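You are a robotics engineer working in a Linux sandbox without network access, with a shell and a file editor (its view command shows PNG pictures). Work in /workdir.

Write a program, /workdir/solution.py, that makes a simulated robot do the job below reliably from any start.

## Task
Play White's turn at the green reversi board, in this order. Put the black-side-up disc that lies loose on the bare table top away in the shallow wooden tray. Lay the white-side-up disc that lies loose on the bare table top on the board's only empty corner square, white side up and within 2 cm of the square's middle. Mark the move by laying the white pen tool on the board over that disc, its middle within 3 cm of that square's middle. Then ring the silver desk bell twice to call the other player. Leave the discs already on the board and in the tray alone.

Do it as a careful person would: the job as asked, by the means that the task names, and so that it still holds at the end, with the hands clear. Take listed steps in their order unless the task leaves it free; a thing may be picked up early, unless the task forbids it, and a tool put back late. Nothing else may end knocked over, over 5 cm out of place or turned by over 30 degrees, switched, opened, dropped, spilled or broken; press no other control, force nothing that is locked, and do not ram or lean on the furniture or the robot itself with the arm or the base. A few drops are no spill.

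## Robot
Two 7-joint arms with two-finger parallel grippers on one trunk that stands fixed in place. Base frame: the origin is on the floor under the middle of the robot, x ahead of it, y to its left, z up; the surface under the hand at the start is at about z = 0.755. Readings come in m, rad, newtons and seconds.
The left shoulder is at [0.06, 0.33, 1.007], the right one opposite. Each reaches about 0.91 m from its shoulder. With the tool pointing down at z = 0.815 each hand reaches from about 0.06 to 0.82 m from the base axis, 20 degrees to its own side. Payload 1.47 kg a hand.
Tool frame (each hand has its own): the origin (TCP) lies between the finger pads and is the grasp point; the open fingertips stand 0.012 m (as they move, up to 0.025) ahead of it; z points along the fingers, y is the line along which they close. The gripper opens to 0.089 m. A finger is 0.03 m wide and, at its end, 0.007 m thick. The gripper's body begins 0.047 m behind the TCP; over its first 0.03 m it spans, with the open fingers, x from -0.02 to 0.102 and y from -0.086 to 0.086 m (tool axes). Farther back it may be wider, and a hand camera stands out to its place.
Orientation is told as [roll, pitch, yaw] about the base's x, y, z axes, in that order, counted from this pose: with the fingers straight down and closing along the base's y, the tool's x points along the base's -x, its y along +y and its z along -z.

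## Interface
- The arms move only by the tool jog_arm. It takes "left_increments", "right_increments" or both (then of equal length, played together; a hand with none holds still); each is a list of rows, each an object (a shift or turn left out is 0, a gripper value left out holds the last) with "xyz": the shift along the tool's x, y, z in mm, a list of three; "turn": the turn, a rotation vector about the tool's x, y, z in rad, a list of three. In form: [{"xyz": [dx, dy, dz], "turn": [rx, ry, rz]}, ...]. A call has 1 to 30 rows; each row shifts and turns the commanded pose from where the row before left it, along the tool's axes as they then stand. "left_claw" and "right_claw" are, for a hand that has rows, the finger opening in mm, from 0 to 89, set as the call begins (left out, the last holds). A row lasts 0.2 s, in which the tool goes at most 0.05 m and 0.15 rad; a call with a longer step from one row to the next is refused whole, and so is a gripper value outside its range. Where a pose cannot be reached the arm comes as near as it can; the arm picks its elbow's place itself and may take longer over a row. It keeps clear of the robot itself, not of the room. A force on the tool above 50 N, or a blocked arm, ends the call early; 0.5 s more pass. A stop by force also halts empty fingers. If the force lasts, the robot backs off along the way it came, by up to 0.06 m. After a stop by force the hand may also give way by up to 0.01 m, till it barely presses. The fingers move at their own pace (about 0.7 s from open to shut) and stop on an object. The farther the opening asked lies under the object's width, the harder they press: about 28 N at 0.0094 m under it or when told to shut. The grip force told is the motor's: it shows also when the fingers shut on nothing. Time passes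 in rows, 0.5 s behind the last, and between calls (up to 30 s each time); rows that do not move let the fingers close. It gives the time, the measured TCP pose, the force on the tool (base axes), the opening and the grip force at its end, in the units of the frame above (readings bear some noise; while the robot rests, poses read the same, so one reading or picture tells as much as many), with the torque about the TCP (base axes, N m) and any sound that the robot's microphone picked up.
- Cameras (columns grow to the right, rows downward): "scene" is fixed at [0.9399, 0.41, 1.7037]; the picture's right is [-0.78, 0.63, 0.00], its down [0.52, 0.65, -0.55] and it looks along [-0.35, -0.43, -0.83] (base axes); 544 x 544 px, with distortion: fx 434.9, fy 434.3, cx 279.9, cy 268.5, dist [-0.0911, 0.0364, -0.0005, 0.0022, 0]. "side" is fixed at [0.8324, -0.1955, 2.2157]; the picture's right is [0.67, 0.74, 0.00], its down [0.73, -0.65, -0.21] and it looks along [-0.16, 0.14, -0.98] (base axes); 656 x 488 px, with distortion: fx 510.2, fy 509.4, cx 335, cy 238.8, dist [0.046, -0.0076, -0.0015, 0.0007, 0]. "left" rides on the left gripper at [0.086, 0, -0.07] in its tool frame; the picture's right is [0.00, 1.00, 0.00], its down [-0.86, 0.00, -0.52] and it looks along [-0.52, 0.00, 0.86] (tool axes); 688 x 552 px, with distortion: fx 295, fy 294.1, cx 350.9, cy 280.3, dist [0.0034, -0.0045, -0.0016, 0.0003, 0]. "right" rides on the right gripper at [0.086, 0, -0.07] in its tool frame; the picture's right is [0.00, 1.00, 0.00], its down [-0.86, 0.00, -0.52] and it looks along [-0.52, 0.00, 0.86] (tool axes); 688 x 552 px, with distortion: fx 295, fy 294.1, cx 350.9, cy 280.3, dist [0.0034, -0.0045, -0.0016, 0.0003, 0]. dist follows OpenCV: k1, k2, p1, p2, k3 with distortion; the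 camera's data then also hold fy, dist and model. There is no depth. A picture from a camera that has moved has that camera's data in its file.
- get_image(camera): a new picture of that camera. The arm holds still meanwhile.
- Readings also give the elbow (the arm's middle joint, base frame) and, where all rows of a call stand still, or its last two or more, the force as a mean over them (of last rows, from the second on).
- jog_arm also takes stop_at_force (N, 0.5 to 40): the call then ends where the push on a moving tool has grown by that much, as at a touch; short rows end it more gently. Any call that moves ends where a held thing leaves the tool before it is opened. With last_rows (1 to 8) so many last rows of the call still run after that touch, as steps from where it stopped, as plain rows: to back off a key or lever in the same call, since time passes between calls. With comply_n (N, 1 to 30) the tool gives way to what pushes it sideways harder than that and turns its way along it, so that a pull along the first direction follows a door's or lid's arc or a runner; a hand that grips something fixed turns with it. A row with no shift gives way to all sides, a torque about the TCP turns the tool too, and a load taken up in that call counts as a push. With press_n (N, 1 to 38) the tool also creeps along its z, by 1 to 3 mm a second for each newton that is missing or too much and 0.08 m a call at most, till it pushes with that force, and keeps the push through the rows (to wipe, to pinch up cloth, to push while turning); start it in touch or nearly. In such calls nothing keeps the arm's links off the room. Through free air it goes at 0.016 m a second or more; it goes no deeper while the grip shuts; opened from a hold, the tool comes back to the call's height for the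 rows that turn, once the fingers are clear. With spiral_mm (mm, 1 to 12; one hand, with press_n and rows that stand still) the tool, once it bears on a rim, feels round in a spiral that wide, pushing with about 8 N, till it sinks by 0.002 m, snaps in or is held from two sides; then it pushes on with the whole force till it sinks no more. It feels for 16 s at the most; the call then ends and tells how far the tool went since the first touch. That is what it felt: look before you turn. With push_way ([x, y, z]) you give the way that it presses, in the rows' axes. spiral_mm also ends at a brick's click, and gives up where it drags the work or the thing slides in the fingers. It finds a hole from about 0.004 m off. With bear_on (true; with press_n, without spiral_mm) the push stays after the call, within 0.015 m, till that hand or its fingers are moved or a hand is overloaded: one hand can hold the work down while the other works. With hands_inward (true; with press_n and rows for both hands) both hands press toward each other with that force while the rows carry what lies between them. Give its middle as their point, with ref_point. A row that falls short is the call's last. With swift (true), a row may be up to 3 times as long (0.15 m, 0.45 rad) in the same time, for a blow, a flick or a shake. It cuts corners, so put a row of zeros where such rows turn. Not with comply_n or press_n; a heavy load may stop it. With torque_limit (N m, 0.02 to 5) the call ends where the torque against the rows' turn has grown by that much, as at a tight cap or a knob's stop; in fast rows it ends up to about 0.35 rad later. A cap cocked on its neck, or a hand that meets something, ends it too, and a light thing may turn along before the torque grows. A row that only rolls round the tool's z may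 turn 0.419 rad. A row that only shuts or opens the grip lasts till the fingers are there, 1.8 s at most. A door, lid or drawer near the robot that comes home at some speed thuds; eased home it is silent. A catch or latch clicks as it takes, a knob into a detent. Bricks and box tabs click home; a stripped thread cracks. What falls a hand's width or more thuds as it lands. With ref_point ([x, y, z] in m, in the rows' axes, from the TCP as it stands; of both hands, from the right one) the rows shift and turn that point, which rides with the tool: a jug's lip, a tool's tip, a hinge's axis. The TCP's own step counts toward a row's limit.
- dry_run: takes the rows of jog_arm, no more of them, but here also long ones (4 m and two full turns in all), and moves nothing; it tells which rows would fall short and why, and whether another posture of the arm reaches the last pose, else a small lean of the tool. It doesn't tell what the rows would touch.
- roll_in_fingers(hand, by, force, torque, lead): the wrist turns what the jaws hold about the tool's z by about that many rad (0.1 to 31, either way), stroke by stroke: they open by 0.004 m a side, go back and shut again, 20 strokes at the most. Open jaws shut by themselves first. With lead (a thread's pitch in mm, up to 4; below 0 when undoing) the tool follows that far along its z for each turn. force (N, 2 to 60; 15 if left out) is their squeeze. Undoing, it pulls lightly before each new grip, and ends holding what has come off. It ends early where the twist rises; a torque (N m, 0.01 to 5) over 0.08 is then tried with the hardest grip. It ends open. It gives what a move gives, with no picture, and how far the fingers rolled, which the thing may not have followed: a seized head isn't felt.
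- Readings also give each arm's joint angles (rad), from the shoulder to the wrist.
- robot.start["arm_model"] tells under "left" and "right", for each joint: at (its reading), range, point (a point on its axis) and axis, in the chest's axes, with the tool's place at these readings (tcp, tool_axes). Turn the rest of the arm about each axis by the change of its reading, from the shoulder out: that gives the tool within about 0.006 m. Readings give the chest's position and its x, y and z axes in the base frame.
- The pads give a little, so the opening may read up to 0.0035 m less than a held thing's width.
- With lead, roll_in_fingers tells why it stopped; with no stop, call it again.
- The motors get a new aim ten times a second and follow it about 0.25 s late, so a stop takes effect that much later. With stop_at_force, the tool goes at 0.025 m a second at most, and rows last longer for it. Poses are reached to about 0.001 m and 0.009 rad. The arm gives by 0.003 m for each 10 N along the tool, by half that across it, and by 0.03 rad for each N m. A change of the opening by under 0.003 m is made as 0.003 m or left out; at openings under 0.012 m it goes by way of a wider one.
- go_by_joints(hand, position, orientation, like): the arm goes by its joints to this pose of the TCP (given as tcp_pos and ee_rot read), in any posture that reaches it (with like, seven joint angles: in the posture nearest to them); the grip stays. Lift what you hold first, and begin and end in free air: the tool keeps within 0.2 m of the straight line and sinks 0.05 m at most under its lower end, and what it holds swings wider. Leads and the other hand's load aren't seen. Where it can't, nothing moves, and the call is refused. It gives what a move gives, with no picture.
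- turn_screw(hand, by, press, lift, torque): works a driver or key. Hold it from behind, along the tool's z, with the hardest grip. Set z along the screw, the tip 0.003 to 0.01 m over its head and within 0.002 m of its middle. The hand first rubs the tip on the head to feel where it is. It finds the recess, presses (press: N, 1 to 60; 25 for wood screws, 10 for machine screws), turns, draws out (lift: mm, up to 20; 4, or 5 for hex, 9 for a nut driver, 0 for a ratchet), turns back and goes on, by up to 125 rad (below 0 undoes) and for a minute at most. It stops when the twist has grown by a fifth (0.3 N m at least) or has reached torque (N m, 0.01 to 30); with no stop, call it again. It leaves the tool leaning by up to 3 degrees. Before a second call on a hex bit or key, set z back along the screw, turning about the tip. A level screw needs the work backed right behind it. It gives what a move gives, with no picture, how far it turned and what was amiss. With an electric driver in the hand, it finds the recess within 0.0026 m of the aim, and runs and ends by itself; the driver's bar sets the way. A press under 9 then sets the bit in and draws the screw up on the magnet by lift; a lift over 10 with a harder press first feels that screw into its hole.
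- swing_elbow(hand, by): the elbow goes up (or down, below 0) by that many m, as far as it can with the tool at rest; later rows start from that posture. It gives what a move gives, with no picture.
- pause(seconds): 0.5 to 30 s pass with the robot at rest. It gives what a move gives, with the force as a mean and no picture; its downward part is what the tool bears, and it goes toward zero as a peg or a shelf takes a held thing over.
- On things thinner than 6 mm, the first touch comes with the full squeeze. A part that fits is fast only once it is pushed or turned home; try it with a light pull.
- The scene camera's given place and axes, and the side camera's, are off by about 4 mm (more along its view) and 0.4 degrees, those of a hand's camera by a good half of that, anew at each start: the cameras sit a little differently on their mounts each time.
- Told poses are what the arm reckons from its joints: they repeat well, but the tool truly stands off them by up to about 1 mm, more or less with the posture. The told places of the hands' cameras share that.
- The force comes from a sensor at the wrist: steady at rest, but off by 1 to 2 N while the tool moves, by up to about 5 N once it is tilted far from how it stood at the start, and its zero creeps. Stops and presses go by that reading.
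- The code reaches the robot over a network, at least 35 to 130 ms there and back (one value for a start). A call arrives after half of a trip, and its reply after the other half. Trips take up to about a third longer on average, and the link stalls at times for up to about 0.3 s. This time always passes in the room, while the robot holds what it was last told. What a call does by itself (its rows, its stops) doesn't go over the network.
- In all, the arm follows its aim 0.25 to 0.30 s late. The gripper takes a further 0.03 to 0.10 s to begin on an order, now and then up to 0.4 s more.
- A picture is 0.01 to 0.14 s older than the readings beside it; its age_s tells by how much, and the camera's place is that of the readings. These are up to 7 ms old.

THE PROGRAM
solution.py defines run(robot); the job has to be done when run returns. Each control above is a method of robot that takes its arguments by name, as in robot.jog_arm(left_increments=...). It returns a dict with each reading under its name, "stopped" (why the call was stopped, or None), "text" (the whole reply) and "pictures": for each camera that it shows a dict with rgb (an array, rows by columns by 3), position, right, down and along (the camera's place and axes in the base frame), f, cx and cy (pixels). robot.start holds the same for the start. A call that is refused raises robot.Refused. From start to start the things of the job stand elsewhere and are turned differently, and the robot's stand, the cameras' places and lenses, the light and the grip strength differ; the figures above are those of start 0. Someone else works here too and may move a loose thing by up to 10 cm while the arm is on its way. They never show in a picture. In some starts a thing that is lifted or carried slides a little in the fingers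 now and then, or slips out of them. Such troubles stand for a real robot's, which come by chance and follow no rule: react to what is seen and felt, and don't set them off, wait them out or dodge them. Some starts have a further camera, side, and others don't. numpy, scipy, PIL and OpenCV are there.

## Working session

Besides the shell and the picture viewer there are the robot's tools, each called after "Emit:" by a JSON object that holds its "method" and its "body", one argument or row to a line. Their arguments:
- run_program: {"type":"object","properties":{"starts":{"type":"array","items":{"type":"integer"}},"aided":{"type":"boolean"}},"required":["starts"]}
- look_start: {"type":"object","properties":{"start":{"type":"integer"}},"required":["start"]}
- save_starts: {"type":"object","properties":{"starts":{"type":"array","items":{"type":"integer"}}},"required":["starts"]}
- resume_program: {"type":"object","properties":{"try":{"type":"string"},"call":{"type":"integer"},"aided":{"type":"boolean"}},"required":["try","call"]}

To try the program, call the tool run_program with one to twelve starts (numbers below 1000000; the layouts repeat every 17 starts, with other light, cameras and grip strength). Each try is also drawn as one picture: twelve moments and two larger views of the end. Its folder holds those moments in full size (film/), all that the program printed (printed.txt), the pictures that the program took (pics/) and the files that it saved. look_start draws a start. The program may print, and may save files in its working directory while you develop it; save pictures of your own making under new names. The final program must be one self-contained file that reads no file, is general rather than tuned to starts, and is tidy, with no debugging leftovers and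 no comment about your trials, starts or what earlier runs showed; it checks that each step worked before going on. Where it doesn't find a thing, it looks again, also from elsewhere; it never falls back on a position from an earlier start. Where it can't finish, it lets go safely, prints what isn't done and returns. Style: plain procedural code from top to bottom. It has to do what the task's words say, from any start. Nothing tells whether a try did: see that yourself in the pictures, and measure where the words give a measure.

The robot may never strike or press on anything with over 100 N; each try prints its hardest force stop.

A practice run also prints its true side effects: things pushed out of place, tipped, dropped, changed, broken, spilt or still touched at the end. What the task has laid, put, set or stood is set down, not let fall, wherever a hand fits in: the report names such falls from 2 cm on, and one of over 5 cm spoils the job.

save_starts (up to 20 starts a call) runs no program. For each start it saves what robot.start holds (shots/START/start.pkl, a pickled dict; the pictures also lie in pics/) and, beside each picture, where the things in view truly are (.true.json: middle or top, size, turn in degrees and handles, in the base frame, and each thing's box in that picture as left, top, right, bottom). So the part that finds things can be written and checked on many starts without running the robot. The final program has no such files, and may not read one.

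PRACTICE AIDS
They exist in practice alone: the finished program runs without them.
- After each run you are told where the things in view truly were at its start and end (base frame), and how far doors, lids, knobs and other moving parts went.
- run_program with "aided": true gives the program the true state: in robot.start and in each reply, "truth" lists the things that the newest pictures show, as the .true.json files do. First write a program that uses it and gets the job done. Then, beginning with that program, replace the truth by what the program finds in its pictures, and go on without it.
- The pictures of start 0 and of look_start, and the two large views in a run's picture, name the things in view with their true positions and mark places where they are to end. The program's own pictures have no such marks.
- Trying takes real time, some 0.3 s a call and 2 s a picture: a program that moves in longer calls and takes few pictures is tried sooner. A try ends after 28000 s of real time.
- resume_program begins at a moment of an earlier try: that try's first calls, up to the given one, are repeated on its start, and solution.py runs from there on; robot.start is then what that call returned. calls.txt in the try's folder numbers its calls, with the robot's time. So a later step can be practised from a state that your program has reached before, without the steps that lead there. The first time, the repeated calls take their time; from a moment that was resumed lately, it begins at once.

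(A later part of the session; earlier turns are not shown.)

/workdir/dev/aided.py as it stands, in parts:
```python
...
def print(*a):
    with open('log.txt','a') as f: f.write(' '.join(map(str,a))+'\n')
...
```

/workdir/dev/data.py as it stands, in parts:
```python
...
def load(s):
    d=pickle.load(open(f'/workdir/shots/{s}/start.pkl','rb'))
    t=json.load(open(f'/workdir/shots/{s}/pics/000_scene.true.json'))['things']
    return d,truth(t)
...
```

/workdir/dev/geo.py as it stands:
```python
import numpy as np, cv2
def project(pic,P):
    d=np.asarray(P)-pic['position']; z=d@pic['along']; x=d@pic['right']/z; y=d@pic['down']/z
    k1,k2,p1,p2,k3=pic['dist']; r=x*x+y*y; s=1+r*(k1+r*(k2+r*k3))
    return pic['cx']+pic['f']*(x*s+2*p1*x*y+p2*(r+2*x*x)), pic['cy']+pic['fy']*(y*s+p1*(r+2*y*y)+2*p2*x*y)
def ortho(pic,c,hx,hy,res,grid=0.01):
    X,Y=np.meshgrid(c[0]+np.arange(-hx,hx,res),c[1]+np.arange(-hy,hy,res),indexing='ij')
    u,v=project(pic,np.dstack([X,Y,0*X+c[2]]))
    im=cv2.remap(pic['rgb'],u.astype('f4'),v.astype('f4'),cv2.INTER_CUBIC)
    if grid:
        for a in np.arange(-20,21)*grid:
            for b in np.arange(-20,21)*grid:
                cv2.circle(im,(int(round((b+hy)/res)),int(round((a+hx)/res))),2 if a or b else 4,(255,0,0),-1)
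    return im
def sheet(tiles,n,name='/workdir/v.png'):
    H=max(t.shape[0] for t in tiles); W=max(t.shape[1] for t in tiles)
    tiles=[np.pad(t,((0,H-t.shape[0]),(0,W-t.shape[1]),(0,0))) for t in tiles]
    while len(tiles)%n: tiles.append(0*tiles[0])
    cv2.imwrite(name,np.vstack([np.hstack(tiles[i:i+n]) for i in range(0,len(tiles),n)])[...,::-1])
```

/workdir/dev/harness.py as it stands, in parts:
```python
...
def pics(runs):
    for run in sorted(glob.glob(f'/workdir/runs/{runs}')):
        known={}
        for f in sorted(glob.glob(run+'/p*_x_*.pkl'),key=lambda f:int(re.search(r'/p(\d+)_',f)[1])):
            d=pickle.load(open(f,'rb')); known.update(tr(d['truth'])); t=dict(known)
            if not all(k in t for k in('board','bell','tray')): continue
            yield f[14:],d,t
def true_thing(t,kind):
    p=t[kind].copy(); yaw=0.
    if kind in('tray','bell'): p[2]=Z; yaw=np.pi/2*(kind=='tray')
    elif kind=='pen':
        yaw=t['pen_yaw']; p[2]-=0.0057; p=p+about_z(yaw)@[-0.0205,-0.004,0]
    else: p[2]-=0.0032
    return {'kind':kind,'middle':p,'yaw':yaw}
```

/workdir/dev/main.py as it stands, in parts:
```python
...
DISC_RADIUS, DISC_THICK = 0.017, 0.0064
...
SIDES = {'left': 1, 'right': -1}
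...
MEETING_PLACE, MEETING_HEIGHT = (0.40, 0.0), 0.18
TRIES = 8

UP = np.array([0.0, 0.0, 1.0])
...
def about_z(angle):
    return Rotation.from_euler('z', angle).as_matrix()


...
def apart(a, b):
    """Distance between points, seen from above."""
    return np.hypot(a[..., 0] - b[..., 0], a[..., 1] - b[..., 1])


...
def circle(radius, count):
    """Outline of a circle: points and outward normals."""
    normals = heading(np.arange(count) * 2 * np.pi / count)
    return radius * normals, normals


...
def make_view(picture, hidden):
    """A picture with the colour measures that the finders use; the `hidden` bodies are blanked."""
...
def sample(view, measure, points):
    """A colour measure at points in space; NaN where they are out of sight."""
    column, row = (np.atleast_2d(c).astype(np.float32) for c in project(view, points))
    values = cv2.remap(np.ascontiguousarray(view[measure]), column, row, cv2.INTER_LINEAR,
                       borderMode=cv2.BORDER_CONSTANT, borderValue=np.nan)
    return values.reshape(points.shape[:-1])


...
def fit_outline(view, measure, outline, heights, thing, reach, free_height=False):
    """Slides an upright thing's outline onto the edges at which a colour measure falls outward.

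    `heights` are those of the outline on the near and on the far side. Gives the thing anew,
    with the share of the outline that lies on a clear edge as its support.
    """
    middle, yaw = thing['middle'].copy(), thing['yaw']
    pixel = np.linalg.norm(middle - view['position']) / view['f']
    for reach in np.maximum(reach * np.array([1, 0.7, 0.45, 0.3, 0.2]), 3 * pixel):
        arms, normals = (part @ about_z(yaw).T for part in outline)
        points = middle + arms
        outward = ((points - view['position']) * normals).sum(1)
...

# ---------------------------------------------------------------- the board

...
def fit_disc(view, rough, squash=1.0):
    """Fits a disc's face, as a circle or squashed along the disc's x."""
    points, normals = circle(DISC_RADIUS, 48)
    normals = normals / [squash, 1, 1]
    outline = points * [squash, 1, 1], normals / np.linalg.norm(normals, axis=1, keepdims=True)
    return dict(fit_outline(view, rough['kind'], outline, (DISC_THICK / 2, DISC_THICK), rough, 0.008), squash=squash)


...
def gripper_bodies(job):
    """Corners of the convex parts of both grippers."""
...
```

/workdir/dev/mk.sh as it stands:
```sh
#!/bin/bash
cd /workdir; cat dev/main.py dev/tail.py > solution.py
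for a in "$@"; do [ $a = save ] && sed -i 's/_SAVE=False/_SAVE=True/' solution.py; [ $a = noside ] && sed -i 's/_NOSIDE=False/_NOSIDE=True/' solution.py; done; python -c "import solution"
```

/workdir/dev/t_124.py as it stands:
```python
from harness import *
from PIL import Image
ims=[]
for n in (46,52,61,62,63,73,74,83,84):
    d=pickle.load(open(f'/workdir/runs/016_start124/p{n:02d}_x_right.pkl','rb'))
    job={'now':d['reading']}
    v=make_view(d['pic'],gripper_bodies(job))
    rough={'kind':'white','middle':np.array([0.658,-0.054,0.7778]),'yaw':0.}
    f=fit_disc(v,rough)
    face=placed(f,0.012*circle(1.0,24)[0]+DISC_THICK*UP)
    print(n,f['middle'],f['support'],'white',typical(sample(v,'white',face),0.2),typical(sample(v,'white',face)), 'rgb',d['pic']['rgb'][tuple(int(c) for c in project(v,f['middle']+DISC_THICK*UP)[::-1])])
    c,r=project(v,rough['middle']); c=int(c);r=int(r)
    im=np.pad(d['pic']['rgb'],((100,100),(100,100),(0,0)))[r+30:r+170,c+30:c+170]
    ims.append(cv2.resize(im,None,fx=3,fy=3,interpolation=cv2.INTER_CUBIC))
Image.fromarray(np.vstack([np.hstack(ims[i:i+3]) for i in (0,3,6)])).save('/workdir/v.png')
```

View /workdir/v.png

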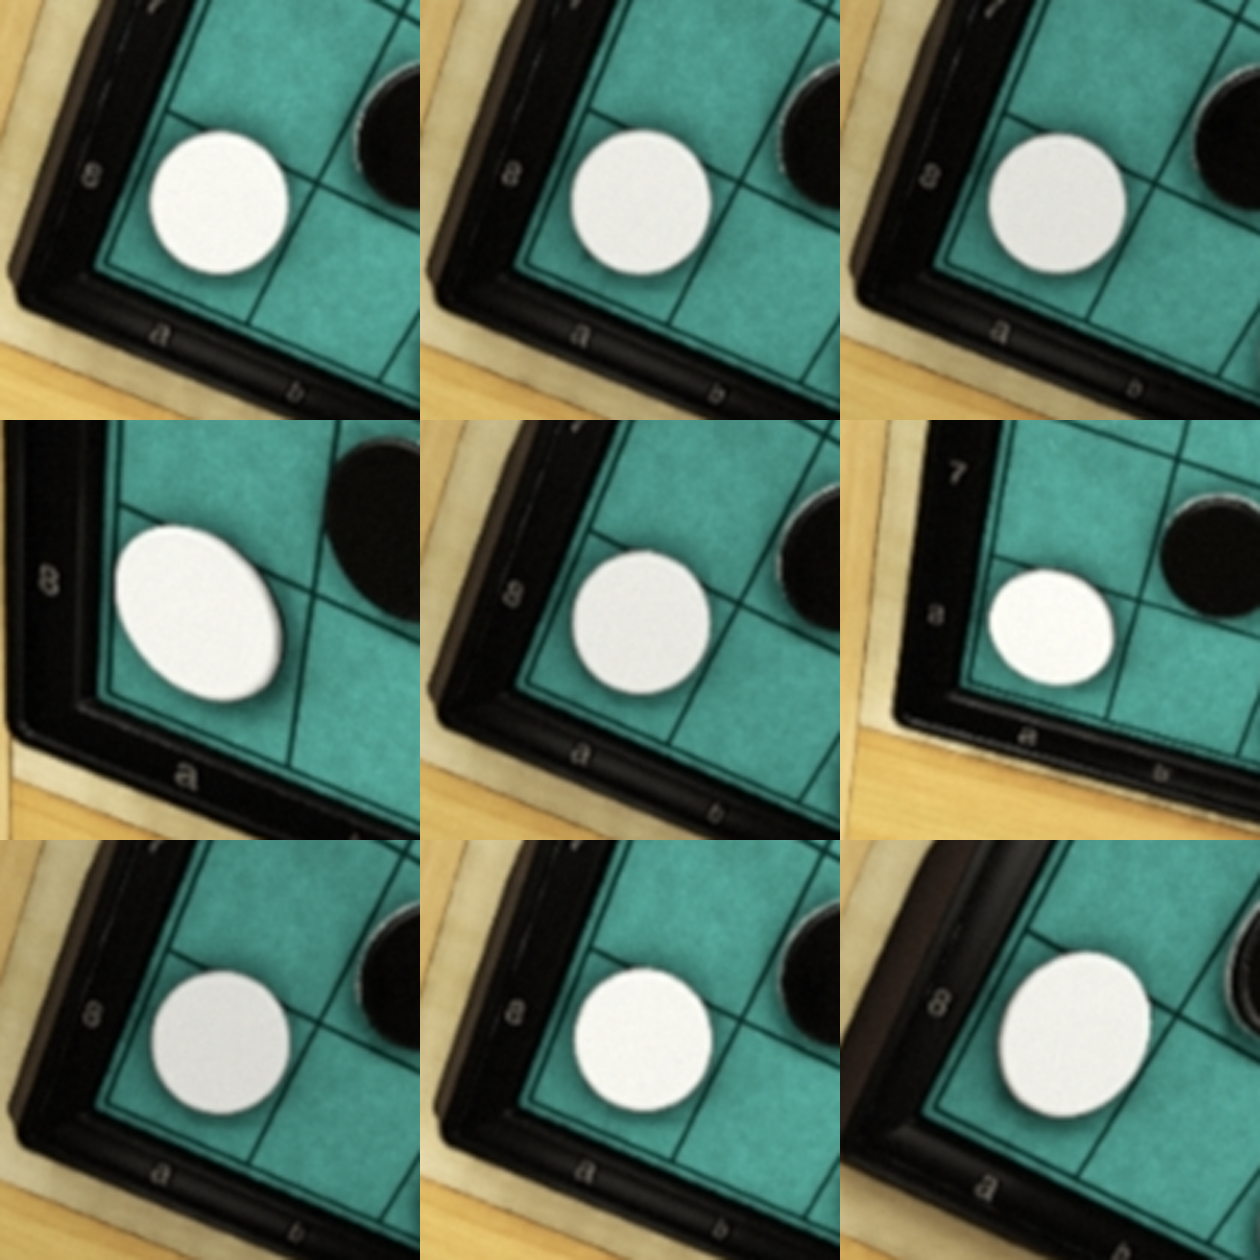

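```bash
cd /workdir; cat > dev/t_rad.py <<'E'
from harness import *
import collections
def radial(v,kind,c):
    n=circle(1.0,48)[1]; pix=np.linalg.norm(c-v['position'])/v['f']
    for it in range(3):
        pts=c+DISC_RADIUS*n; out=((pts-v['position'])*n).sum(1); pts[:,2]+=np.where(out<0,DISC_THICK/2,DISC_THICK)
        st=np.arange(-0.005,0.005,0.0001)
        pr=sample(v,kind,pts[:,None]+st[:,None]*n[:,None])
        fa=np.nan_to_num(-ndimage.gaussian_filter1d(pr,4,axis=1,order=1)); g=st[fa.argmax(1)]
        A=np.column_stack([n[:,:2],np.ones(48)]); w=np.ones(48)
        for k in range(5):
            x=np.linalg.lstsq(A*w[:,None],g*w,rcond=None)[0]; w=1/(1+((g-A@x)/0.0006)**2)
        c=c+[x[0],x[1],0]
    return x[2],pix,np.mean(abs(g-A@x)<1.3*pix)
R=collections.defaultdict(list)
for f,d,t in pics('01[2356]_*'):
    if d['cam'] not in SIDES: continue
    v=None
    for kind in ('black','white'):
        if t[kind+'_t']!=(0) : continue
        th=true_thing(t,kind); p=np.array(d['pic']['position'])
        if apart(p,th['middle'])>0.09 or p[2]-Z<0.2: continue
        if np.linalg.norm(t['pen'][:2]-th['middle'][:2])<0.05: continue
        v=v or make_view(d['pic'],gripper_bodies({'now':d['reading']}))
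        r,pix,s=radial(v,kind,th['middle'])
        R[(f.split('/')[0],kind,round(th['middle'][2]-Z,2))].append((r*1000,pix*1000,s,fit_disc(v,th)['support']))
for k in sorted(R,key=lambda k:(k[1],k[2],k[0])):
    a=np.array(R[k]); print(k,len(a),'dr %.2f pix %.2f free %.2f fixed %.2f'%(np.median(a[:,0]),a[:,1].mean(),a[:,2].min(),a[:,3].min()))
E
cd dev; python t_rad.py
```

```text
('012_start100', 'black', np.float64(0.0)) 3 dr -0.50 pix 0.99 free 1.00 fixed 1.00
('012_start101', 'black', np.float64(0.0)) 3 dr -0.38 pix 1.01 free 1.00 fixed 1.00
('012_start102', 'black', np.float64(0.0)) 6 dr -0.51 pix 1.01 free 1.00 fixed 1.00
('012_start103', 'black', np.float64(0.0)) 3 dr -0.06 pix 1.00 free 1.00 fixed 1.00
('012_start104', 'black', np.float64(0.0)) 3 dr -0.40 pix 1.00 free 1.00 fixed 1.00
('012_start105', 'black', np.float64(0.0)) 3 dr -0.33 pix 1.01 free 1.00 fixed 1.00
('012_start106', 'black', np.float64(0.0)) 3 dr -0.53 pix 1.00 free 1.00 fixed 1.00
('012_start107', 'black', np.float64(0.0)) 3 dr -0.46 pix 1.00 free 1.00 fixed 1.00
('012_start108', 'black', np.float64(0.0)) 5 dr -0.41 pix 1.00 free 1.00 fixed 1.00
('012_start109', 'black', np.float64(0.0)) 3 dr -0.28 pix 1.01 free 1.00 fixed 1.00
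('012_start110', 'black', np.float64(0.0)) 3 dr -0.52 pix 1.00 free 1.00 fixed 1.00
('012_start111', 'black', np.float64(0.0)) 3 dr -0.56 pix 1.00 free 1.00 fixed 1.00
('013_start103', 'black', np.float64(0.0)) 8 dr -0.08 pix 1.00 free 1.00 fixed 1.00
('013_start104', 'black', np.float64(0.0)) 6 dr -0.38 pix 1.00 free 1.00 fixed 1.00
('013_start105', 'black', np.float64(0.0)) 10 dr -0.33 pix 1.01 free 1.00 fixed 1.00
('013_start107', 'black', np.float64(0.0)) 10 dr -0.49 pix 1.00 free 1.00 fixed 1.00
('013_start109', 'black', np.float64(0.0)) 10 dr -0.30 pix 1.01 free 1.00 fixed 1.00
('013_start112', 'black', np.float64(0.0)) 7 dr -0.56 pix 1.01 free 1.00 fixed 1.00
('013_start113', 'black', np.float64(0.0)) 6 dr -0.29 pix 1.01 free 1.00 fixed 1.00
('013_start114', 'black', np.float64(0.0)) 10 dr -0.20 pix 1.01 free 1.00 fixed 1.00
('015_start119', 'black', np.float64(0.0)) 6 dr -0.44 pix 1.01 free 1.00 fixed 1.00
('015_start120', 'black', np.float64(0.0)) 9 dr -0.43 pix 1.01 free 1.00 fixed 1.00
('015_start121', 'black', np.float64(0.0)) 13 dr -0.50 pix 1.01 free 1.00 fixed 1.00
('015_start122', 'black', np.float64(0.0)) 9 dr -0.27 pix 1.01 free 1.00 fixed 1.00
('015_start123', 'black', np.float64(0.0)) 9 dr -0.17 pix 1.00 free 0.88 fixed 0.88
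('015_start124', 'black', np.float64(0.0)) 13 dr -0.02 pix 1.02 free 0.88 fixed 0.85
('015_start125', 'black', np.float64(0.0)) 10 dr -0.26 pix 1.00 free 0.88 fixed 0.85
('015_start126', 'black', np.float64(0.0)) 13 dr -0.76 pix 1.02 free 1.00 fixed 0.90
('016_start122', 'black', np.float64(0.0)) 7 dr -0.27 pix 1.01 free 1.00 fixed 1.00
('016_start124', 'black', np.float64(0.0)) 10 dr -0.03 pix 1.02 free 1.00 fixed 1.00
('012_start100', 'black', np.float64(0.01)) 2 dr -0.52 pix 0.99 free 0.77 fixed 0.71
('012_start101', 'black', np.float64(0.01)) 2 dr 0.02 pix 0.98 free 0.75 fixed 0.83
('012_start102', 'black', np.float64(0.01)) 2 dr -0.42 pix 0.99 free 0.75 fixed 0.77
('012_start103', 'black', np.float64(0.01)) 5 dr -0.10 pix 0.99 free 0.77 fixed 0.81
('012_start104', 'black', np.float64(0.01)) 4 dr -0.40 pix 0.99 free 0.77 fixed 0.75
('012_start105', 'black', np.float64(0.01)) 2 dr -0.27 pix 0.99 free 0.81 fixed 0.83
('012_start106', 'black', np.float64(0.01)) 2 dr -0.57 pix 0.99 free 0.77 fixed 0.73
('012_start107', 'black', np.float64(0.01)) 2 dr -0.45 pix 0.98 free 0.77 fixed 0.73
('012_start108', 'black', np.float64(0.01)) 2 dr -0.42 pix 0.99 free 0.79 fixed 0.85
('012_start109', 'black', np.float64(0.01)) 9 dr -0.28 pix 0.99 free 0.79 fixed 0.85
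('012_start110', 'black', np.float64(0.01)) 2 dr -0.45 pix 0.99 free 0.77 fixed 0.79
('012_start111', 'black', np.float64(0.01)) 2 dr 0.30 pix 0.98 free 0.73 fixed 0.75
('013_start103', 'black', np.float64(0.01)) 2 dr -0.07 pix 0.99 free 0.81 fixed 0.88
('013_start104', 'black', np.float64(0.01)) 2 dr -0.37 pix 0.99 free 0.77 fixed 0.81
('013_start105', 'black', np.float64(0.01)) 2 dr -0.29 pix 0.99 free 0.77 fixed 0.85
('013_start107', 'black', np.float64(0.01)) 2 dr -0.52 pix 0.99 free 0.77 fixed 0.69
('013_start109', 'black', np.float64(0.01)) 2 dr -0.28 pix 0.99 free 0.79 fixed 0.85
('013_start112', 'black', np.float64(0.01)) 2 dr -0.51 pix 0.99 free 0.75 fixed 0.77
('013_start113', 'black', np.float64(0.01)) 2 dr -0.30 pix 0.98 free 0.79 fixed 0.90
('013_start114', 'black', np.float64(0.01)) 2 dr -0.23 pix 0.99 free 0.77 fixed 0.81
('015_start119', 'black', np.float64(0.01)) 5 dr -0.40 pix 1.04 free 0.79 fixed 0.23
('015_start122', 'black', np.float64(0.01)) 6 dr -0.23 pix 1.04 free 0.79 fixed 0.31
('015_start123', 'black', np.float64(0.01)) 3 dr -0.17 pix 1.07 free 0.79 fixed 0.75
('015_start124', 'black', np.float64(0.01)) 8 dr 0.01 pix 1.09 free 0.75 fixed 0.73
('015_start125', 'black', np.float64(0.01)) 3 dr -0.17 pix 1.07 free 0.69 fixed 0.65
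('015_start126', 'black', np.float64(0.01)) 2 dr -0.71 pix 0.98 free 0.88 fixed 0.73
('016_start122', 'black', np.float64(0.01)) 2 dr -0.25 pix 0.99 free 0.77 fixed 0.85
('016_start124', 'black', np.float64(0.01)) 10 dr -0.05 pix 1.07 free 0.62 fixed 0.69
('015_start119', 'black', np.float64(0.02)) 28 dr -0.45 pix 0.94 free 0.98 fixed 0.98
('015_start120', 'black', np.float64(0.02)) 21 dr -0.47 pix 0.94 free 0.98 fixed 0.98
('012_start100', 'white', np.float64(0.0)) 5 dr -0.37 pix 1.01 free 0.73 fixed 0.44
('012_start101', 'white', np.float64(0.0)) 6 dr 0.03 pix 1.00 free 1.00 fixed 1.00
('012_start102', 'white', np.float64(0.0)) 3 dr -0.04 pix 1.00 free 1.00 fixed 1.00
('012_start103', 'white', np.float64(0.0)) 4 dr -0.05 pix 1.08 free 1.00 fixed 1.00
('012_start104', 'white', np.float64(0.0)) 8 dr -0.13 pix 1.04 free 1.00 fixed 1.00
('012_start105', 'white', np.float64(0.0)) 7 dr -0.12 pix 1.01 free 0.85 fixed 0.81
('012_start106', 'white', np.float64(0.0)) 5 dr -0.34 pix 1.00 free 0.65 fixed 0.62
('012_start107', 'white', np.float64(0.0)) 4 dr -0.26 pix 1.00 free 1.00 fixed 1.00
('012_start108', 'white', np.float64(0.0)) 4 dr -0.22 pix 1.00 free 1.00 fixed 1.00
('012_start109', 'white', np.float64(0.0)) 9 dr 0.02 pix 1.01 free 1.00 fixed 1.00
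('012_start110', 'white', np.float64(0.0)) 7 dr -0.18 pix 1.00 free 1.00 fixed 1.00
('012_start111', 'white', np.float64(0.0)) 5 dr -0.24 pix 1.01 free 1.00 fixed 1.00
('013_start103', 'white', np.float64(0.0)) 8 dr -0.11 pix 1.00 free 0.94 fixed 0.88
('013_start104', 'white', np.float64(0.0)) 16 dr -0.13 pix 1.00 free 1.00 fixed 1.00
('013_start105', 'white', np.float64(0.0)) 13 dr -0.10 pix 1.01 free 1.00 fixed 0.94
('013_start107', 'white', np.float64(0.0)) 14 dr -0.27 pix 1.01 free 1.00 fixed 0.00
('013_start109', 'white', np.float64(0.0)) 13 dr 0.01 pix 1.01 free 1.00 fixed 1.00
('013_start112', 'white', np.float64(0.0)) 10 dr -0.01 pix 1.01 free 1.00 fixed 1.00
('013_start113', 'white', np.float64(0.0)) 8 dr -0.02 pix 1.00 free 1.00 fixed 1.00
('013_start114', 'white', np.float64(0.0)) 8 dr 0.05 pix 1.00 free 1.00 fixed 1.00
('015_start119', 'white', np.float64(0.0)) 8 dr -0.00 pix 1.01 free 1.00 fixed 1.00
('015_start120', 'white', np.float64(0.0)) 2 dr -0.45 pix 1.03 free 1.00 fixed 1.00
('015_start121', 'white', np.float64(0.0)) 16 dr -0.42 pix 1.12 free 1.00 fixed 0.98
('015_start122', 'white', np.float64(0.0)) 10 dr -0.13 pix 1.01 free 1.00 fixed 1.00
('015_start123', 'white', np.float64(0.0)) 11 dr -0.39 pix 1.00 free 0.46 fixed 0.58
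('015_start124', 'white', np.float64(0.0)) 12 dr 0.09 pix 1.01 free 0.83 fixed 0.10
('015_start125', 'white', np.float64(0.0)) 12 dr -0.17 pix 1.00 free 1.00 fixed 1.00
('015_start126', 'white', np.float64(0.0)) 17 dr -0.11 pix 1.03 free 1.00 fixed 1.00
('016_start122', 'white', np.float64(0.0)) 16 dr -0.14 pix 1.00 free 1.00 fixed 1.00
('016_start124', 'white', np.float64(0.0)) 15 dr 0.09 pix 1.01 free 0.90 fixed 0.15
('015_start126', 'white', np.float64(0.03)) 14 dr 0.27 pix 0.92 free 1.00 fixed 0.96
('012_start100', 'white', np.float64(0.05)) 2 dr 0.09 pix 0.83 free 1.00 fixed 1.00
('012_start101', 'white', np.float64(0.05)) 2 dr 0.75 pix 0.83 free 1.00 fixed 0.98
('012_start102', 'white', np.float64(0.05)) 2 dr 0.80 pix 0.82 free 1.00 fixed 0.79
('012_start103', 'white', np.float64(0.05)) 2 dr 0.59 pix 0.83 free 1.00 fixed 0.96
('012_start104', 'white', np.float64(0.05)) 2 dr 0.33 pix 0.83 free 1.00 fixed 1.00
('012_start105', 'white', np.float64(0.05)) 2 dr 0.34 pix 0.83 free 1.00 fixed 1.00
('012_start106', 'white', np.float64(0.05)) 2 dr 0.16 pix 0.83 free 1.00 fixed 1.00
('012_start107', 'white', np.float64(0.05)) 2 dr 0.27 pix 0.83 free 1.00 fixed 1.00
('012_start108', 'white', np.float64(0.05)) 2 dr 0.21 pix 0.83 free 1.00 fixed 1.00
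('012_start109', 'white', np.float64(0.05)) 2 dr 0.70 pix 0.83 free 1.00 fixed 0.85
('012_start110', 'white', np.float64(0.05)) 2 dr 0.61 pix 0.83 free 1.00 fixed 1.00
('012_start111', 'white', np.float64(0.05)) 2 dr 0.38 pix 0.83 free 1.00 fixed 1.00
('013_start103', 'white', np.float64(0.05)) 2 dr 0.64 pix 0.83 free 1.00 fixed 0.94
('013_start104', 'white', np.float64(0.05)) 2 dr 0.28 pix 0.83 free 1.00 fixed 1.00
('013_start105', 'white', np.float64(0.05)) 2 dr 0.34 pix 0.83 free 1.00 fixed 1.00
('013_start107', 'white', np.float64(0.05)) 2 dr 0.27 pix 0.83 free 1.00 fixed 1.00
('013_start109', 'white', np.float64(0.05)) 2 dr 0.69 pix 0.83 free 1.00 fixed 0.83
('013_start112', 'white', np.float64(0.05)) 2 dr 0.63 pix 0.83 free 0.96 fixed 0.83
('013_start113', 'white', np.float64(0.05)) 2 dr 0.53 pix 0.83 free 1.00 fixed 1.00
('013_start114', 'white', np.float64(0.05)) 2 dr 0.68 pix 0.83 free 1.00 fixed 1.00
('015_start126', 'white', np.float64(0.05)) 2 dr 0.84 pix 0.83 free 1.00 fixed 0.73
('016_start122', 'white', np.float64(0.05)) 2 dr 0.37 pix 0.83 free 1.00 fixed 1.00
('016_start124', 'white', np.float64(0.05)) 16 dr 0.93 pix 0.83 free 1.00 fixed 0.52
```

```bash
cd /workdir; cat dev/t_fp.py; python - <<'E'
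import re
s=open('dev/main.py').read()
old=s[s.index("    `heights` are those of the outline on the near"):s.index("# ---------------------------------------------------------------- the board")]
new='''    `heights` are those of the outline on the near and on the far side. The outline may also swell
    a little, as bright things do in a picture. Gives the thing anew, with the share of the outline
    that lies on a clear edge as its support.
    """
    middle, yaw = thing['middle'].copy(), thing['yaw']
    pixel = np.linalg.norm(middle - view['position']) / view['f']
    for reach in np.maximum(reach * np.array([1, 0.7, 0.45, 0.3, 0.2]), 3 * pixel):
        arms, normals = (part @ about_z(yaw).T for part in outline)
        points = middle + arms
        outward = ((points - view['position']) * normals).sum(1)
        points[:, 2] += np.where(outward < 0, *heights)
        steps = np.arange(-reach - 3 * pixel, reach + 3 * pixel, pixel / 4)
        profiles = sample(view, measure, points[:, None] + steps[:, None] * normals[:, None])
        falls = np.nan_to_num(-4 * ndimage.gaussian_filter1d(profiles, 2.5, axis=1, order=1))
        falls[:, np.abs(steps) > reach] = 0
        gaps, strength = steps[falls.argmax(1)], falls.max(1)
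        clear = strength > max(0.25 * np.quantile(strength, 0.6), 0.008)
        depth = view['position'][2] - middle[2]
        rates = np.column_stack([normals[:, :2], np.cross(arms, normals)[:, 2] / 0.1,
                                 outward / depth * free_height])
        weights = trust = clear * strength / (strength.mean() + 1e-9)
        swell = 0.0
        for spread in np.geomspace(reach, max(reach / 6, 0.5 * pixel), 6):
            change = np.linalg.solve(rates.T @ (weights[:, None] * rates) + 1e-3 * np.eye(4),
                                     rates.T @ (weights * (gaps - swell)))
            misses = gaps - rates @ change
            swell = np.clip(weights @ misses / (weights.sum() + 1e-9), -MOST_SWELL, MOST_SWELL)
            weights = trust / (1 + ((misses - swell) / spread) ** 2) ** 2
        if abs(change[3]) > 0.3 * depth:
            return dict(thing, support=0.0)
        middle += change[[0, 1, 3]]
        yaw += change[2] / 0.1
    return dict(thing, middle=middle, yaw=yaw, support=np.mean(clear & (np.abs(misses - swell) < 1.3 * pixel)))


'''
s=s.replace(old,new).replace("TRIES = 8\n","MOST_SWELL, TRIES = 0.001, 8\n")
open('dev/main.py','w').write(s)
E
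cd dev; python t_124.py; python t_rad.py | awk '{print $2,$3,$NF}' | sort | awk '{k=$1" "$2; a[k]=a[k]" "$3} END{for(k in a) print k,a[k]}'
```

```text
from harness import *
from geo import sheet,ortho
from multiprocessing import Pool
kinds=sys.argv[2:] or ['black','white','pen','tray','bell']
def one(run):
    rng=np.random.default_rng(1); out=[]
    for f,d,t in pics(run):
        if d['cam'] not in('left','right') or not 0.98<d['pic']['position'][2]<1.04: continue
        tcp=np.array(d['reading'][d['cam']+'_tcp_pos']); v=make_view(d['pic'],bodies(d['reading']))
        for kind in kinds:
            th=true_thing(t,kind); job=make_job(t)
            job['handled']={kind} if kind in WIDTHS else set()
            if kind=='black' and t['white'][2]>0.77 or kind=='white' and apart(t['pen'],t['white'])<0.04: continue
            if kind=='pen' and t['white'][2]>0.77: job['board']['empty'][7,7]=False
            if kind=='black': job['tray']['discs']=job['tray']['discs']
            hit=False
            for c in spot(kind,[v],*search_area(job,kind,tcp+rng.uniform(-.01,.01,3),0.2))[:4]:
                m=MEASURES[kind](v,c)
                if m is None or abs(m['middle'][2]-level_of(job,m))>0.025: continue
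                if apart(m['middle'],th['middle'])<0.012: hit=hit or m['support']
                else: out.append(('FP',kind,f,m['support'],m['middle'],ortho(d['pic'],m['middle']+[0,0,.006],.075,.075,.001,0)))
            if apart(th['middle'],tcp)<0.07: out.append(('TP' if hit else 'MISS',kind+('+' if th['middle'][2]>Z+.003 else ''),f,hit,th['middle'],ortho(d['pic'],th['middle']+[0,0,.006],.075,.075,.001,0)))
    return out
if __name__=='__main__':
    runs=[r[14:] for r in sorted(glob.glob('/workdir/runs/'+sys.argv[1]))]
    with Pool(2) as p: R=sum(p.map(one,runs),[])
    for key in sorted({r[:2] for r in R}):
        a=np.array([r[3] for r in R if r[:2]==key],float); print(key,len(a),np.quantile(a,[0,.05,.5,1]).round(2))
    bad=[r for r in R if r[0]!='TP' or r[3]<0.76 and r[1]!='bell']; T=[]
    for r in bad[:60]:
        im=r[5].copy(); cv2.putText(im,f'{r[0]} {r[1]} {r[3]:.2f}',(2,12),0,.4,(255,0,0)); cv2.putText(im,r[2][2:3]+r[2][9:16],(2,145),0,.4,(255,0,0)); T.append(im)
    T and sheet(T,10)
46 [ 0.6618 -0.0544  0.7778] 1.0 white 0.9156238436698914 0.9167770147323608 rgb [247 248 239]
52 [ 0.662  -0.0546  0.7778] 1.0 white 0.8708580732345581 0.8726826906204224 rgb [234 233 227]
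61 [ 0.6618 -0.054   0.7778] 1.0 white 0.8362675309181213 0.8393394947052002 rgb [224 224 217]
62 [ 0.6612 -0.0528  0.7778] 1.0 white 0.90381920337677 0.9064193367958069 rgb [245 243 237]
63 [ 0.6619 -0.0545  0.7778] 1.0 white 0.862368643283844 0.8679483532905579 rgb [233 232 225]
73 [ 0.6608 -0.0539  0.7778] 1.0 white 0.9238376617431641 0.9293382167816162 rgb [250 250 243]
74 [ 0.6619 -0.0547  0.7778] 1.0 white 0.8117584586143494 0.8163919448852539 rgb [218 218 212]
83 [ 0.6624 -0.055   0.7778] 1.0 white 0.9062133431434631 0.9117683172225952 rgb [247 246 239]
84 [ 0.6629 -0.0552  0.7778] 1.0 white 0.8882802128791809 0.8927178382873535 rgb [240 239 233]
'white', np.float64(0.0))  0.00 0.10 0.15 0.46 0.58 0.62 0.79 0.85 0.92 1.00 1.00 1.00 1.00 1.00 1.00 1.00 1.00 1.00 1.00 1.00 1.00 1.00 1.00 1.00 1.00 1.00 1.00 1.00 1.00 1.00
'white', np.float64(0.05))  0.98 1.00 1.00 1.00 1.00 1.00 1.00 1.00 1.00 1.00 1.00 1.00 1.00 1.00 1.00 1.00 1.00 1.00 1.00 1.00 1.00 1.00 1.00
'black', np.float64(0.0))  0.88 0.88 0.92 1.00 1.00 1.00 1.00 1.00 1.00 1.00 1.00 1.00 1.00 1.00 1.00 1.00 1.00 1.00 1.00 1.00 1.00 1.00 1.00 1.00 1.00 1.00 1.00 1.00 1.00 1.00
'white', np.float64(0.03))  0.96
'black', np.float64(0.01))  0.23 0.29 0.52 0.62 0.62 0.65 0.67 0.67 0.67 0.67 0.67 0.69 0.71 0.71 0.73 0.73 0.75 0.75 0.81 0.81 0.81 0.83 0.83 0.85 0.85 0.88 0.90 0.90
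'black', np.float64(0.02))  0.98 0.98
```

```bash
cd /workdir/dev; time python t_fp.py '01[23456]_*' black white
```

```text
('FP', 'black') 49 [0.62 0.65 0.92 1.  ]
('MISS', 'black+') 3 [0. 0. 0. 0.]
('MISS', 'white') 20 [0. 0. 0. 0.]
('MISS', 'white+') 6 [0. 0. 0. 0.]
('TP', 'black') 209 [0.88 1.   1.   1.  ]
('TP', 'black+') 162 [0.62 0.69 0.94 1.  ]
('TP', 'white') 208 [1. 1. 1. 1.]
('TP', 'white+') 69 [0.96 1.   1.   1.  ]
real	1m45.183s
user	3m0.017s
sys	0m2.110s
```

View /workdir/v.png

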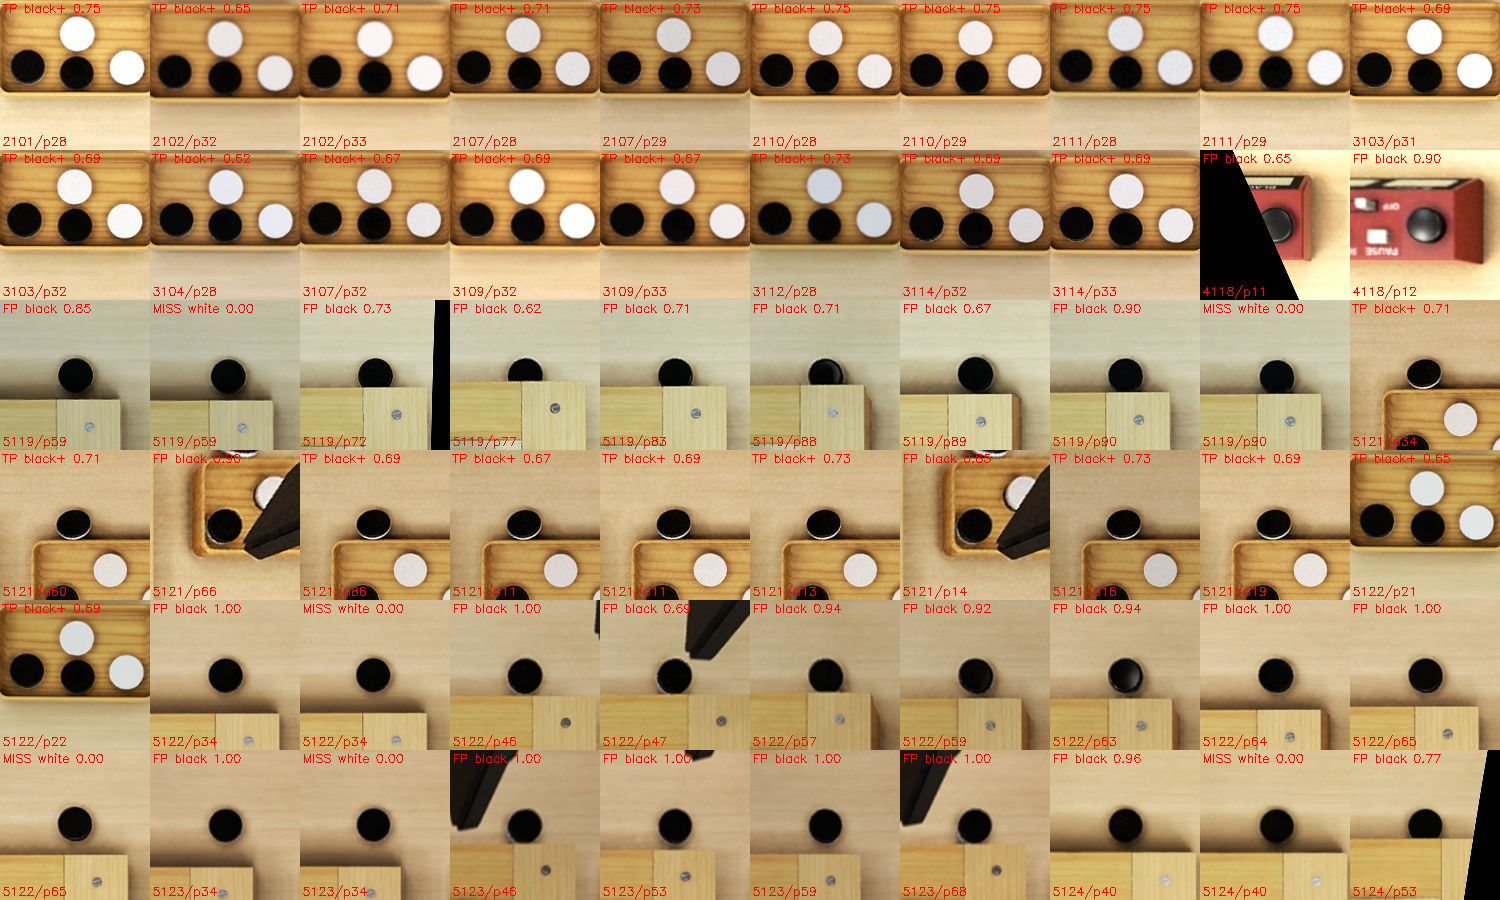

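```bash
cd /workdir/dev; cat geo.py | head -40; python - <<'E'
import json,glob
t=json.load(open(glob.glob('/workdir/shots/0/pics/*scene*.true.json')[0]))
t=t if isinstance(t,list) else t.get('things',t)
for x in t:
    if 'disc' not in x['name']: print({k:v for k,v in x.items() if k!='box'})
E
cat > t_cnt.py <<'E'
from harness import *
from geo import sheet,ortho
T=[]
for s in range(0,40):
    d=pickle.load(open(f'/workdir/shots/{s}/start.pkl','rb'))
    T.append(ortho(d['pictures']['scene'],np.array([0.76,0.25,0.76]),.15,.15,.002,0))
sheet(T,10)
E
python t_cnt.py
```

```text
import numpy as np, cv2
def project(pic,P):
    d=np.asarray(P)-pic['position']; z=d@pic['along']; x=d@pic['right']/z; y=d@pic['down']/z
    k1,k2,p1,p2,k3=pic['dist']; r=x*x+y*y; s=1+r*(k1+r*(k2+r*k3))
    return pic['cx']+pic['f']*(x*s+2*p1*x*y+p2*(r+2*x*x)), pic['cy']+pic['fy']*(y*s+p1*(r+2*y*y)+2*p2*x*y)
def ortho(pic,c,hx,hy,res,grid=0.01):
    X,Y=np.meshgrid(c[0]+np.arange(-hx,hx,res),c[1]+np.arange(-hy,hy,res),indexing='ij')
    u,v=project(pic,np.dstack([X,Y,0*X+c[2]]))
    im=cv2.remap(pic['rgb'],u.astype('f4'),v.astype('f4'),cv2.INTER_CUBIC)
    if grid:
        for a in np.arange(-20,21)*grid:
            for b in np.arange(-20,21)*grid:
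                cv2.circle(im,(int(round((b+hy)/res)),int(round((a+hx)/res))),2 if a or b else 4,(255,0,0),-1)
    return im
def sheet(tiles,n,name='/workdir/v.png'):
    H=max(t.shape[0] for t in tiles); W=max(t.shape[1] for t in tiles)
    tiles=[np.pad(t,((0,H-t.shape[0]),(0,W-t.shape[1]),(0,0))) for t in tiles]
    while len(tiles)%n: tiles.append(0*tiles[0])
    cv2.imwrite(name,np.vstack([np.hstack(tiles[i:i+n]) for i in range(0,len(tiles),n)])[...,::-1])
{'name': 'board square a eight', 'top': [0.603, -0.053, 0.778], 'size': [0.042, 0.042], 'yaw': -90.0}
{'name': 'pen tool', 'centre': [0.353, -0.011, 0.73], 'size': [0.135, 0.02, 0.011], 'yaw': -90.0, 'tilt': 0, 'foot_top_z': [0.724, 0.736]}
{'name': 'reversi board', 'centre': [0.75, -0.2, 0.769], 'size': [0.388, 0.388, 0.03], 'yaw': -90.0, 'tilt': 0, 'foot_top_z': [0.754, 0.784]}
{'name': 'bell plunger', 'centre': [0.74, 0.17, 0.783], 'moves': 'slides', 'axis': [0.0, 0.0, -1.0], 'now': -0.0, 'shut_open': [0.0, 0.005]}
```

View /workdir/v.png

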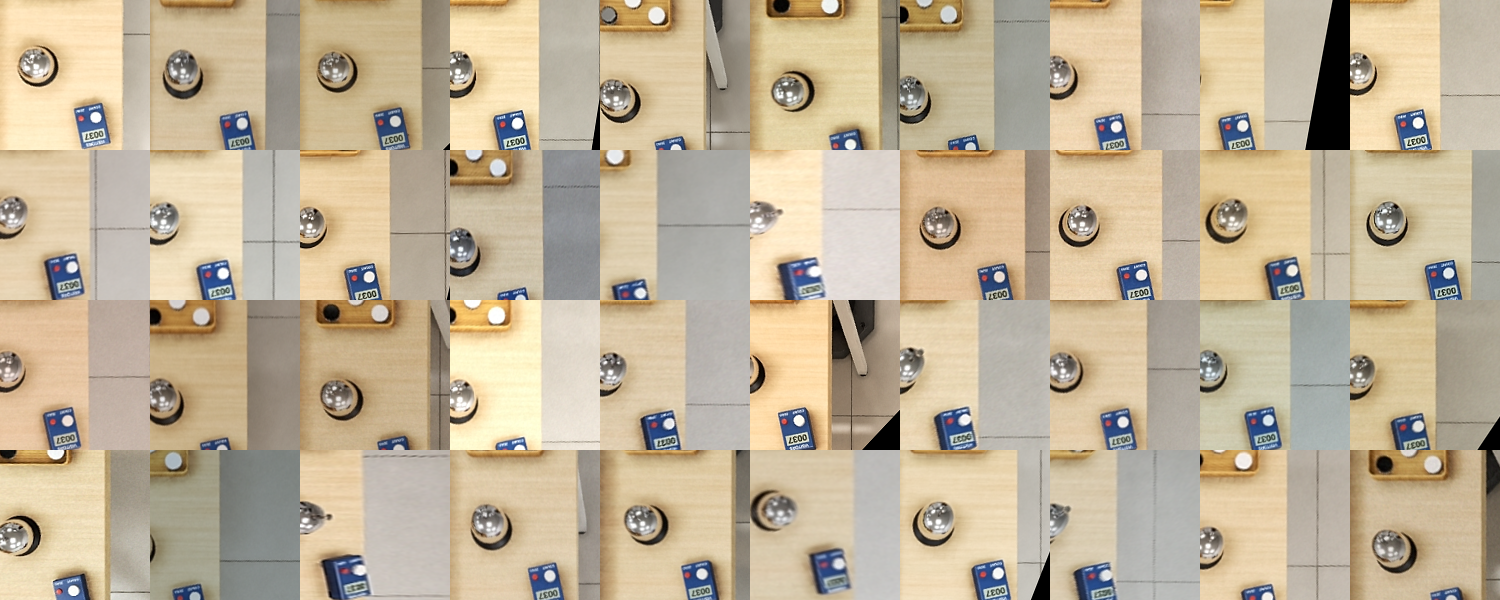

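```bash
cd /workdir/dev; cat > t_cnt.py <<'E'
from harness import *
from geo import sheet,ortho
for f,d,t in pics('014_start118'):
    if re.search('p1[12]_',f): print(f,d['pic']['position'],d['reading'][d['cam']+'_tcp_pos']); im=d['pic']['rgb']
T=[]
for s in range(0,17):
    d=pickle.load(open(f'/workdir/shots/{s}/start.pkl','rb'))
    T.append(ortho(d['pictures']['scene'],np.array([0.6,-0.05,0.75]),.5,.85,.005,0))
T.append(cv2.resize(im,(250,200)))
sheet(T,4)
E
python t_cnt.py
```

```text
014_start118/p11_x_right.pkl [ 0.3916 -0.781   1.0129] [0.3572, -0.7024, 0.9425]
014_start118/p12_x_right.pkl [ 0.4047 -0.6799  1.0128] [0.3507, -0.7473, 0.9428]
```

View /workdir/v.png

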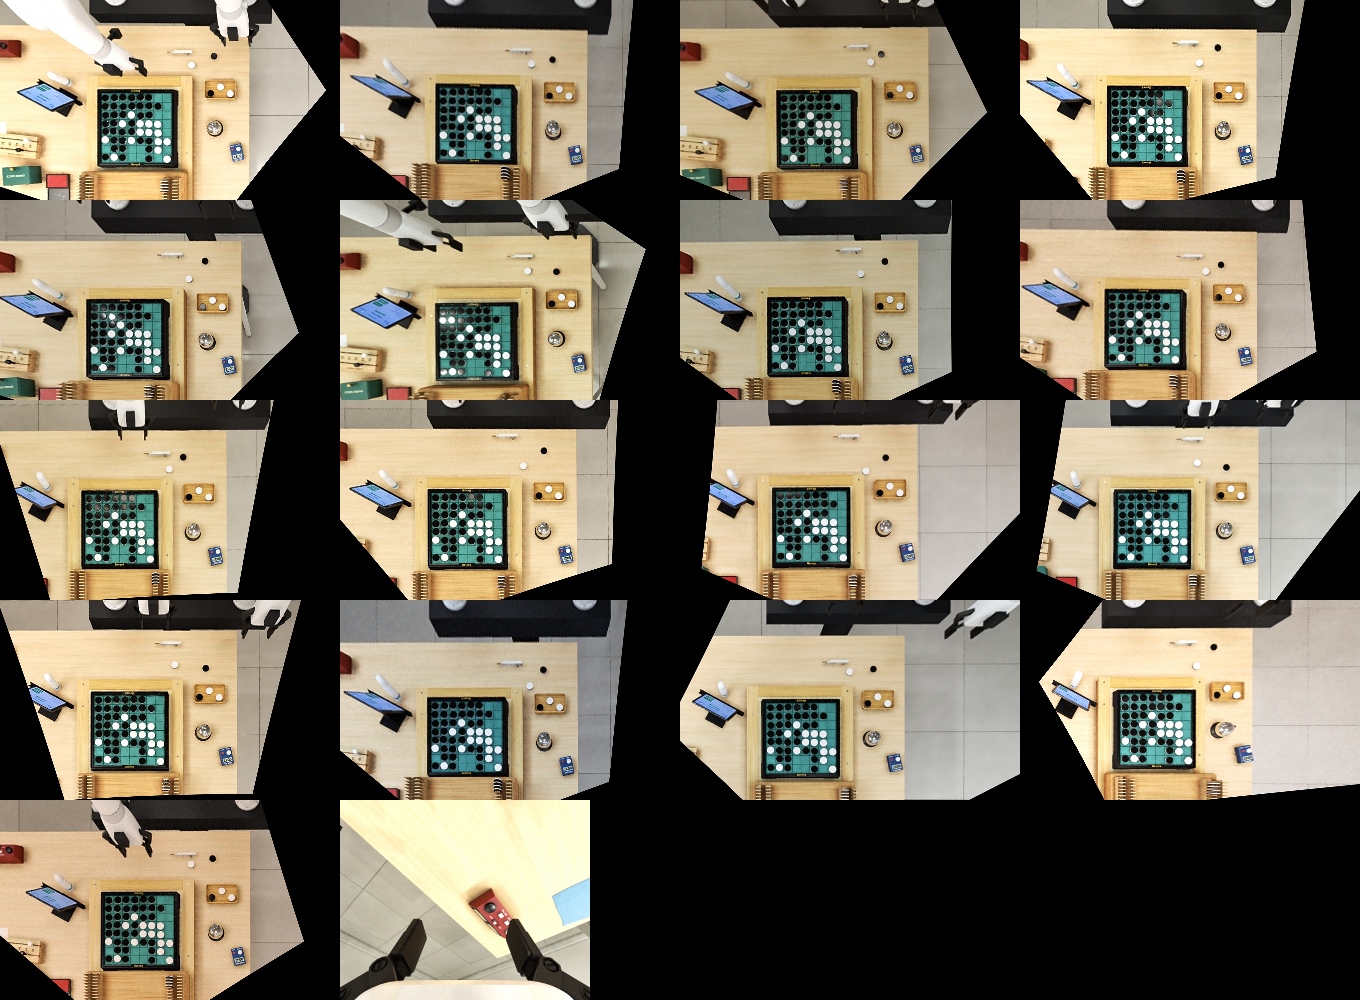

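```bash
cd /workdir/dev; cat > t_blk.py <<'E'
from harness import *
import collections
R=collections.defaultdict(list)
for f,d,t in pics('01[2356]_*'):
    if d['cam'] not in SIDES: continue
    kind='black'
    if t[kind+'_t']!=0 : continue
    th=true_thing(t,kind); p=np.array(d['pic']['position'])
    if apart(p,th['middle'])>0.09 or p[2]-Z<0.2: continue
    v=make_view(d['pic'],gripper_bodies({'now':d['reading']}))
    red=1-v['black']
    v['log']=-np.log(red)/3; v['clip']=-np.minimum(red,0.4); v['sq']=-np.sqrt(red); v['tanh']=-np.tanh(red/0.35)*0.5
    lv=round(th['middle'][2]-Z,2)
    for m in ('black','pale','log','clip','sq','tanh'):
        g=fit_outline(v,m,circle(DISC_RADIUS,48),(DISC_THICK/2,DISC_THICK) if m!='pale' else (0,DISC_THICK),th,0.008)
        if m=='black': ref=g['middle']
        R[(lv,m)].append((g['support'],1000*apart(g['middle'],ref)))
for k in sorted(R):
    a=np.array(R[k]); print(k,len(a),np.quantile(a[:,0],[0,.05,.1,.25,.5]).round(2),np.quantile(a[:,1],[.5,.9,1]).round(2))
E
python t_blk.py
```

```text
(np.float64(0.0), 'black') 207 [0.88 1.   1.   1.   1.  ] [0. 0. 0.]
(np.float64(0.0), 'clip') 207 [0.85 0.98 1.   1.   1.  ] [0.09 0.2  0.47]
(np.float64(0.0), 'log') 207 [0.81 0.94 1.   1.   1.  ] [0.09 0.23 0.71]
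(np.float64(0.0), 'pale') 207 [0.31 0.4  0.45 0.52 0.58] [1.93 2.46 3.14]
(np.float64(0.0), 'sq') 207 [0.9  0.99 1.   1.   1.  ] [0.05 0.1  0.16]
(np.float64(0.0), 'tanh') 207 [0.79 0.94 1.   1.   1.  ] [0.08 0.19 0.63]
(np.float64(0.01), 'black') 91 [0.23 0.62 0.67 0.72 0.83] [0. 0. 0.]
(np.float64(0.01), 'clip') 91 [0.27 0.78 0.83 0.85 0.9 ] [0.21 1.66 2.72]
(np.float64(0.01), 'log') 91 [0.27 0.72 0.81 0.85 0.9 ] [0.28 1.75 3.11]
(np.float64(0.01), 'pale') 91 [0.31 0.69 0.73 0.77 0.83] [1.3  2.2  2.85]
(np.float64(0.01), 'sq') 91 [0.25 0.59 0.77 0.85 0.88] [0.18 1.6  4.07]
(np.float64(0.01), 'tanh') 91 [0.23 0.77 0.85 0.88 0.92] [0.29 1.69 6.01]
(np.float64(0.02), 'black') 49 [0.98 0.98 0.98 0.98 1.  ] [0. 0. 0.]
(np.float64(0.02), 'clip') 49 [1. 1. 1. 1. 1.] [0.07 0.1  0.12]
(np.float64(0.02), 'log') 49 [1. 1. 1. 1. 1.] [0.07 0.13 0.16]
(np.float64(0.02), 'pale') 49 [0.58 0.61 0.62 0.67 0.69] [1.91 2.05 2.17]
(np.float64(0.02), 'sq') 49 [0.98 1.   1.   1.   1.  ] [0.05 0.07 0.1 ]
(np.float64(0.02), 'tanh') 49 [1. 1. 1. 1. 1.] [0.06 0.1  0.14]
```

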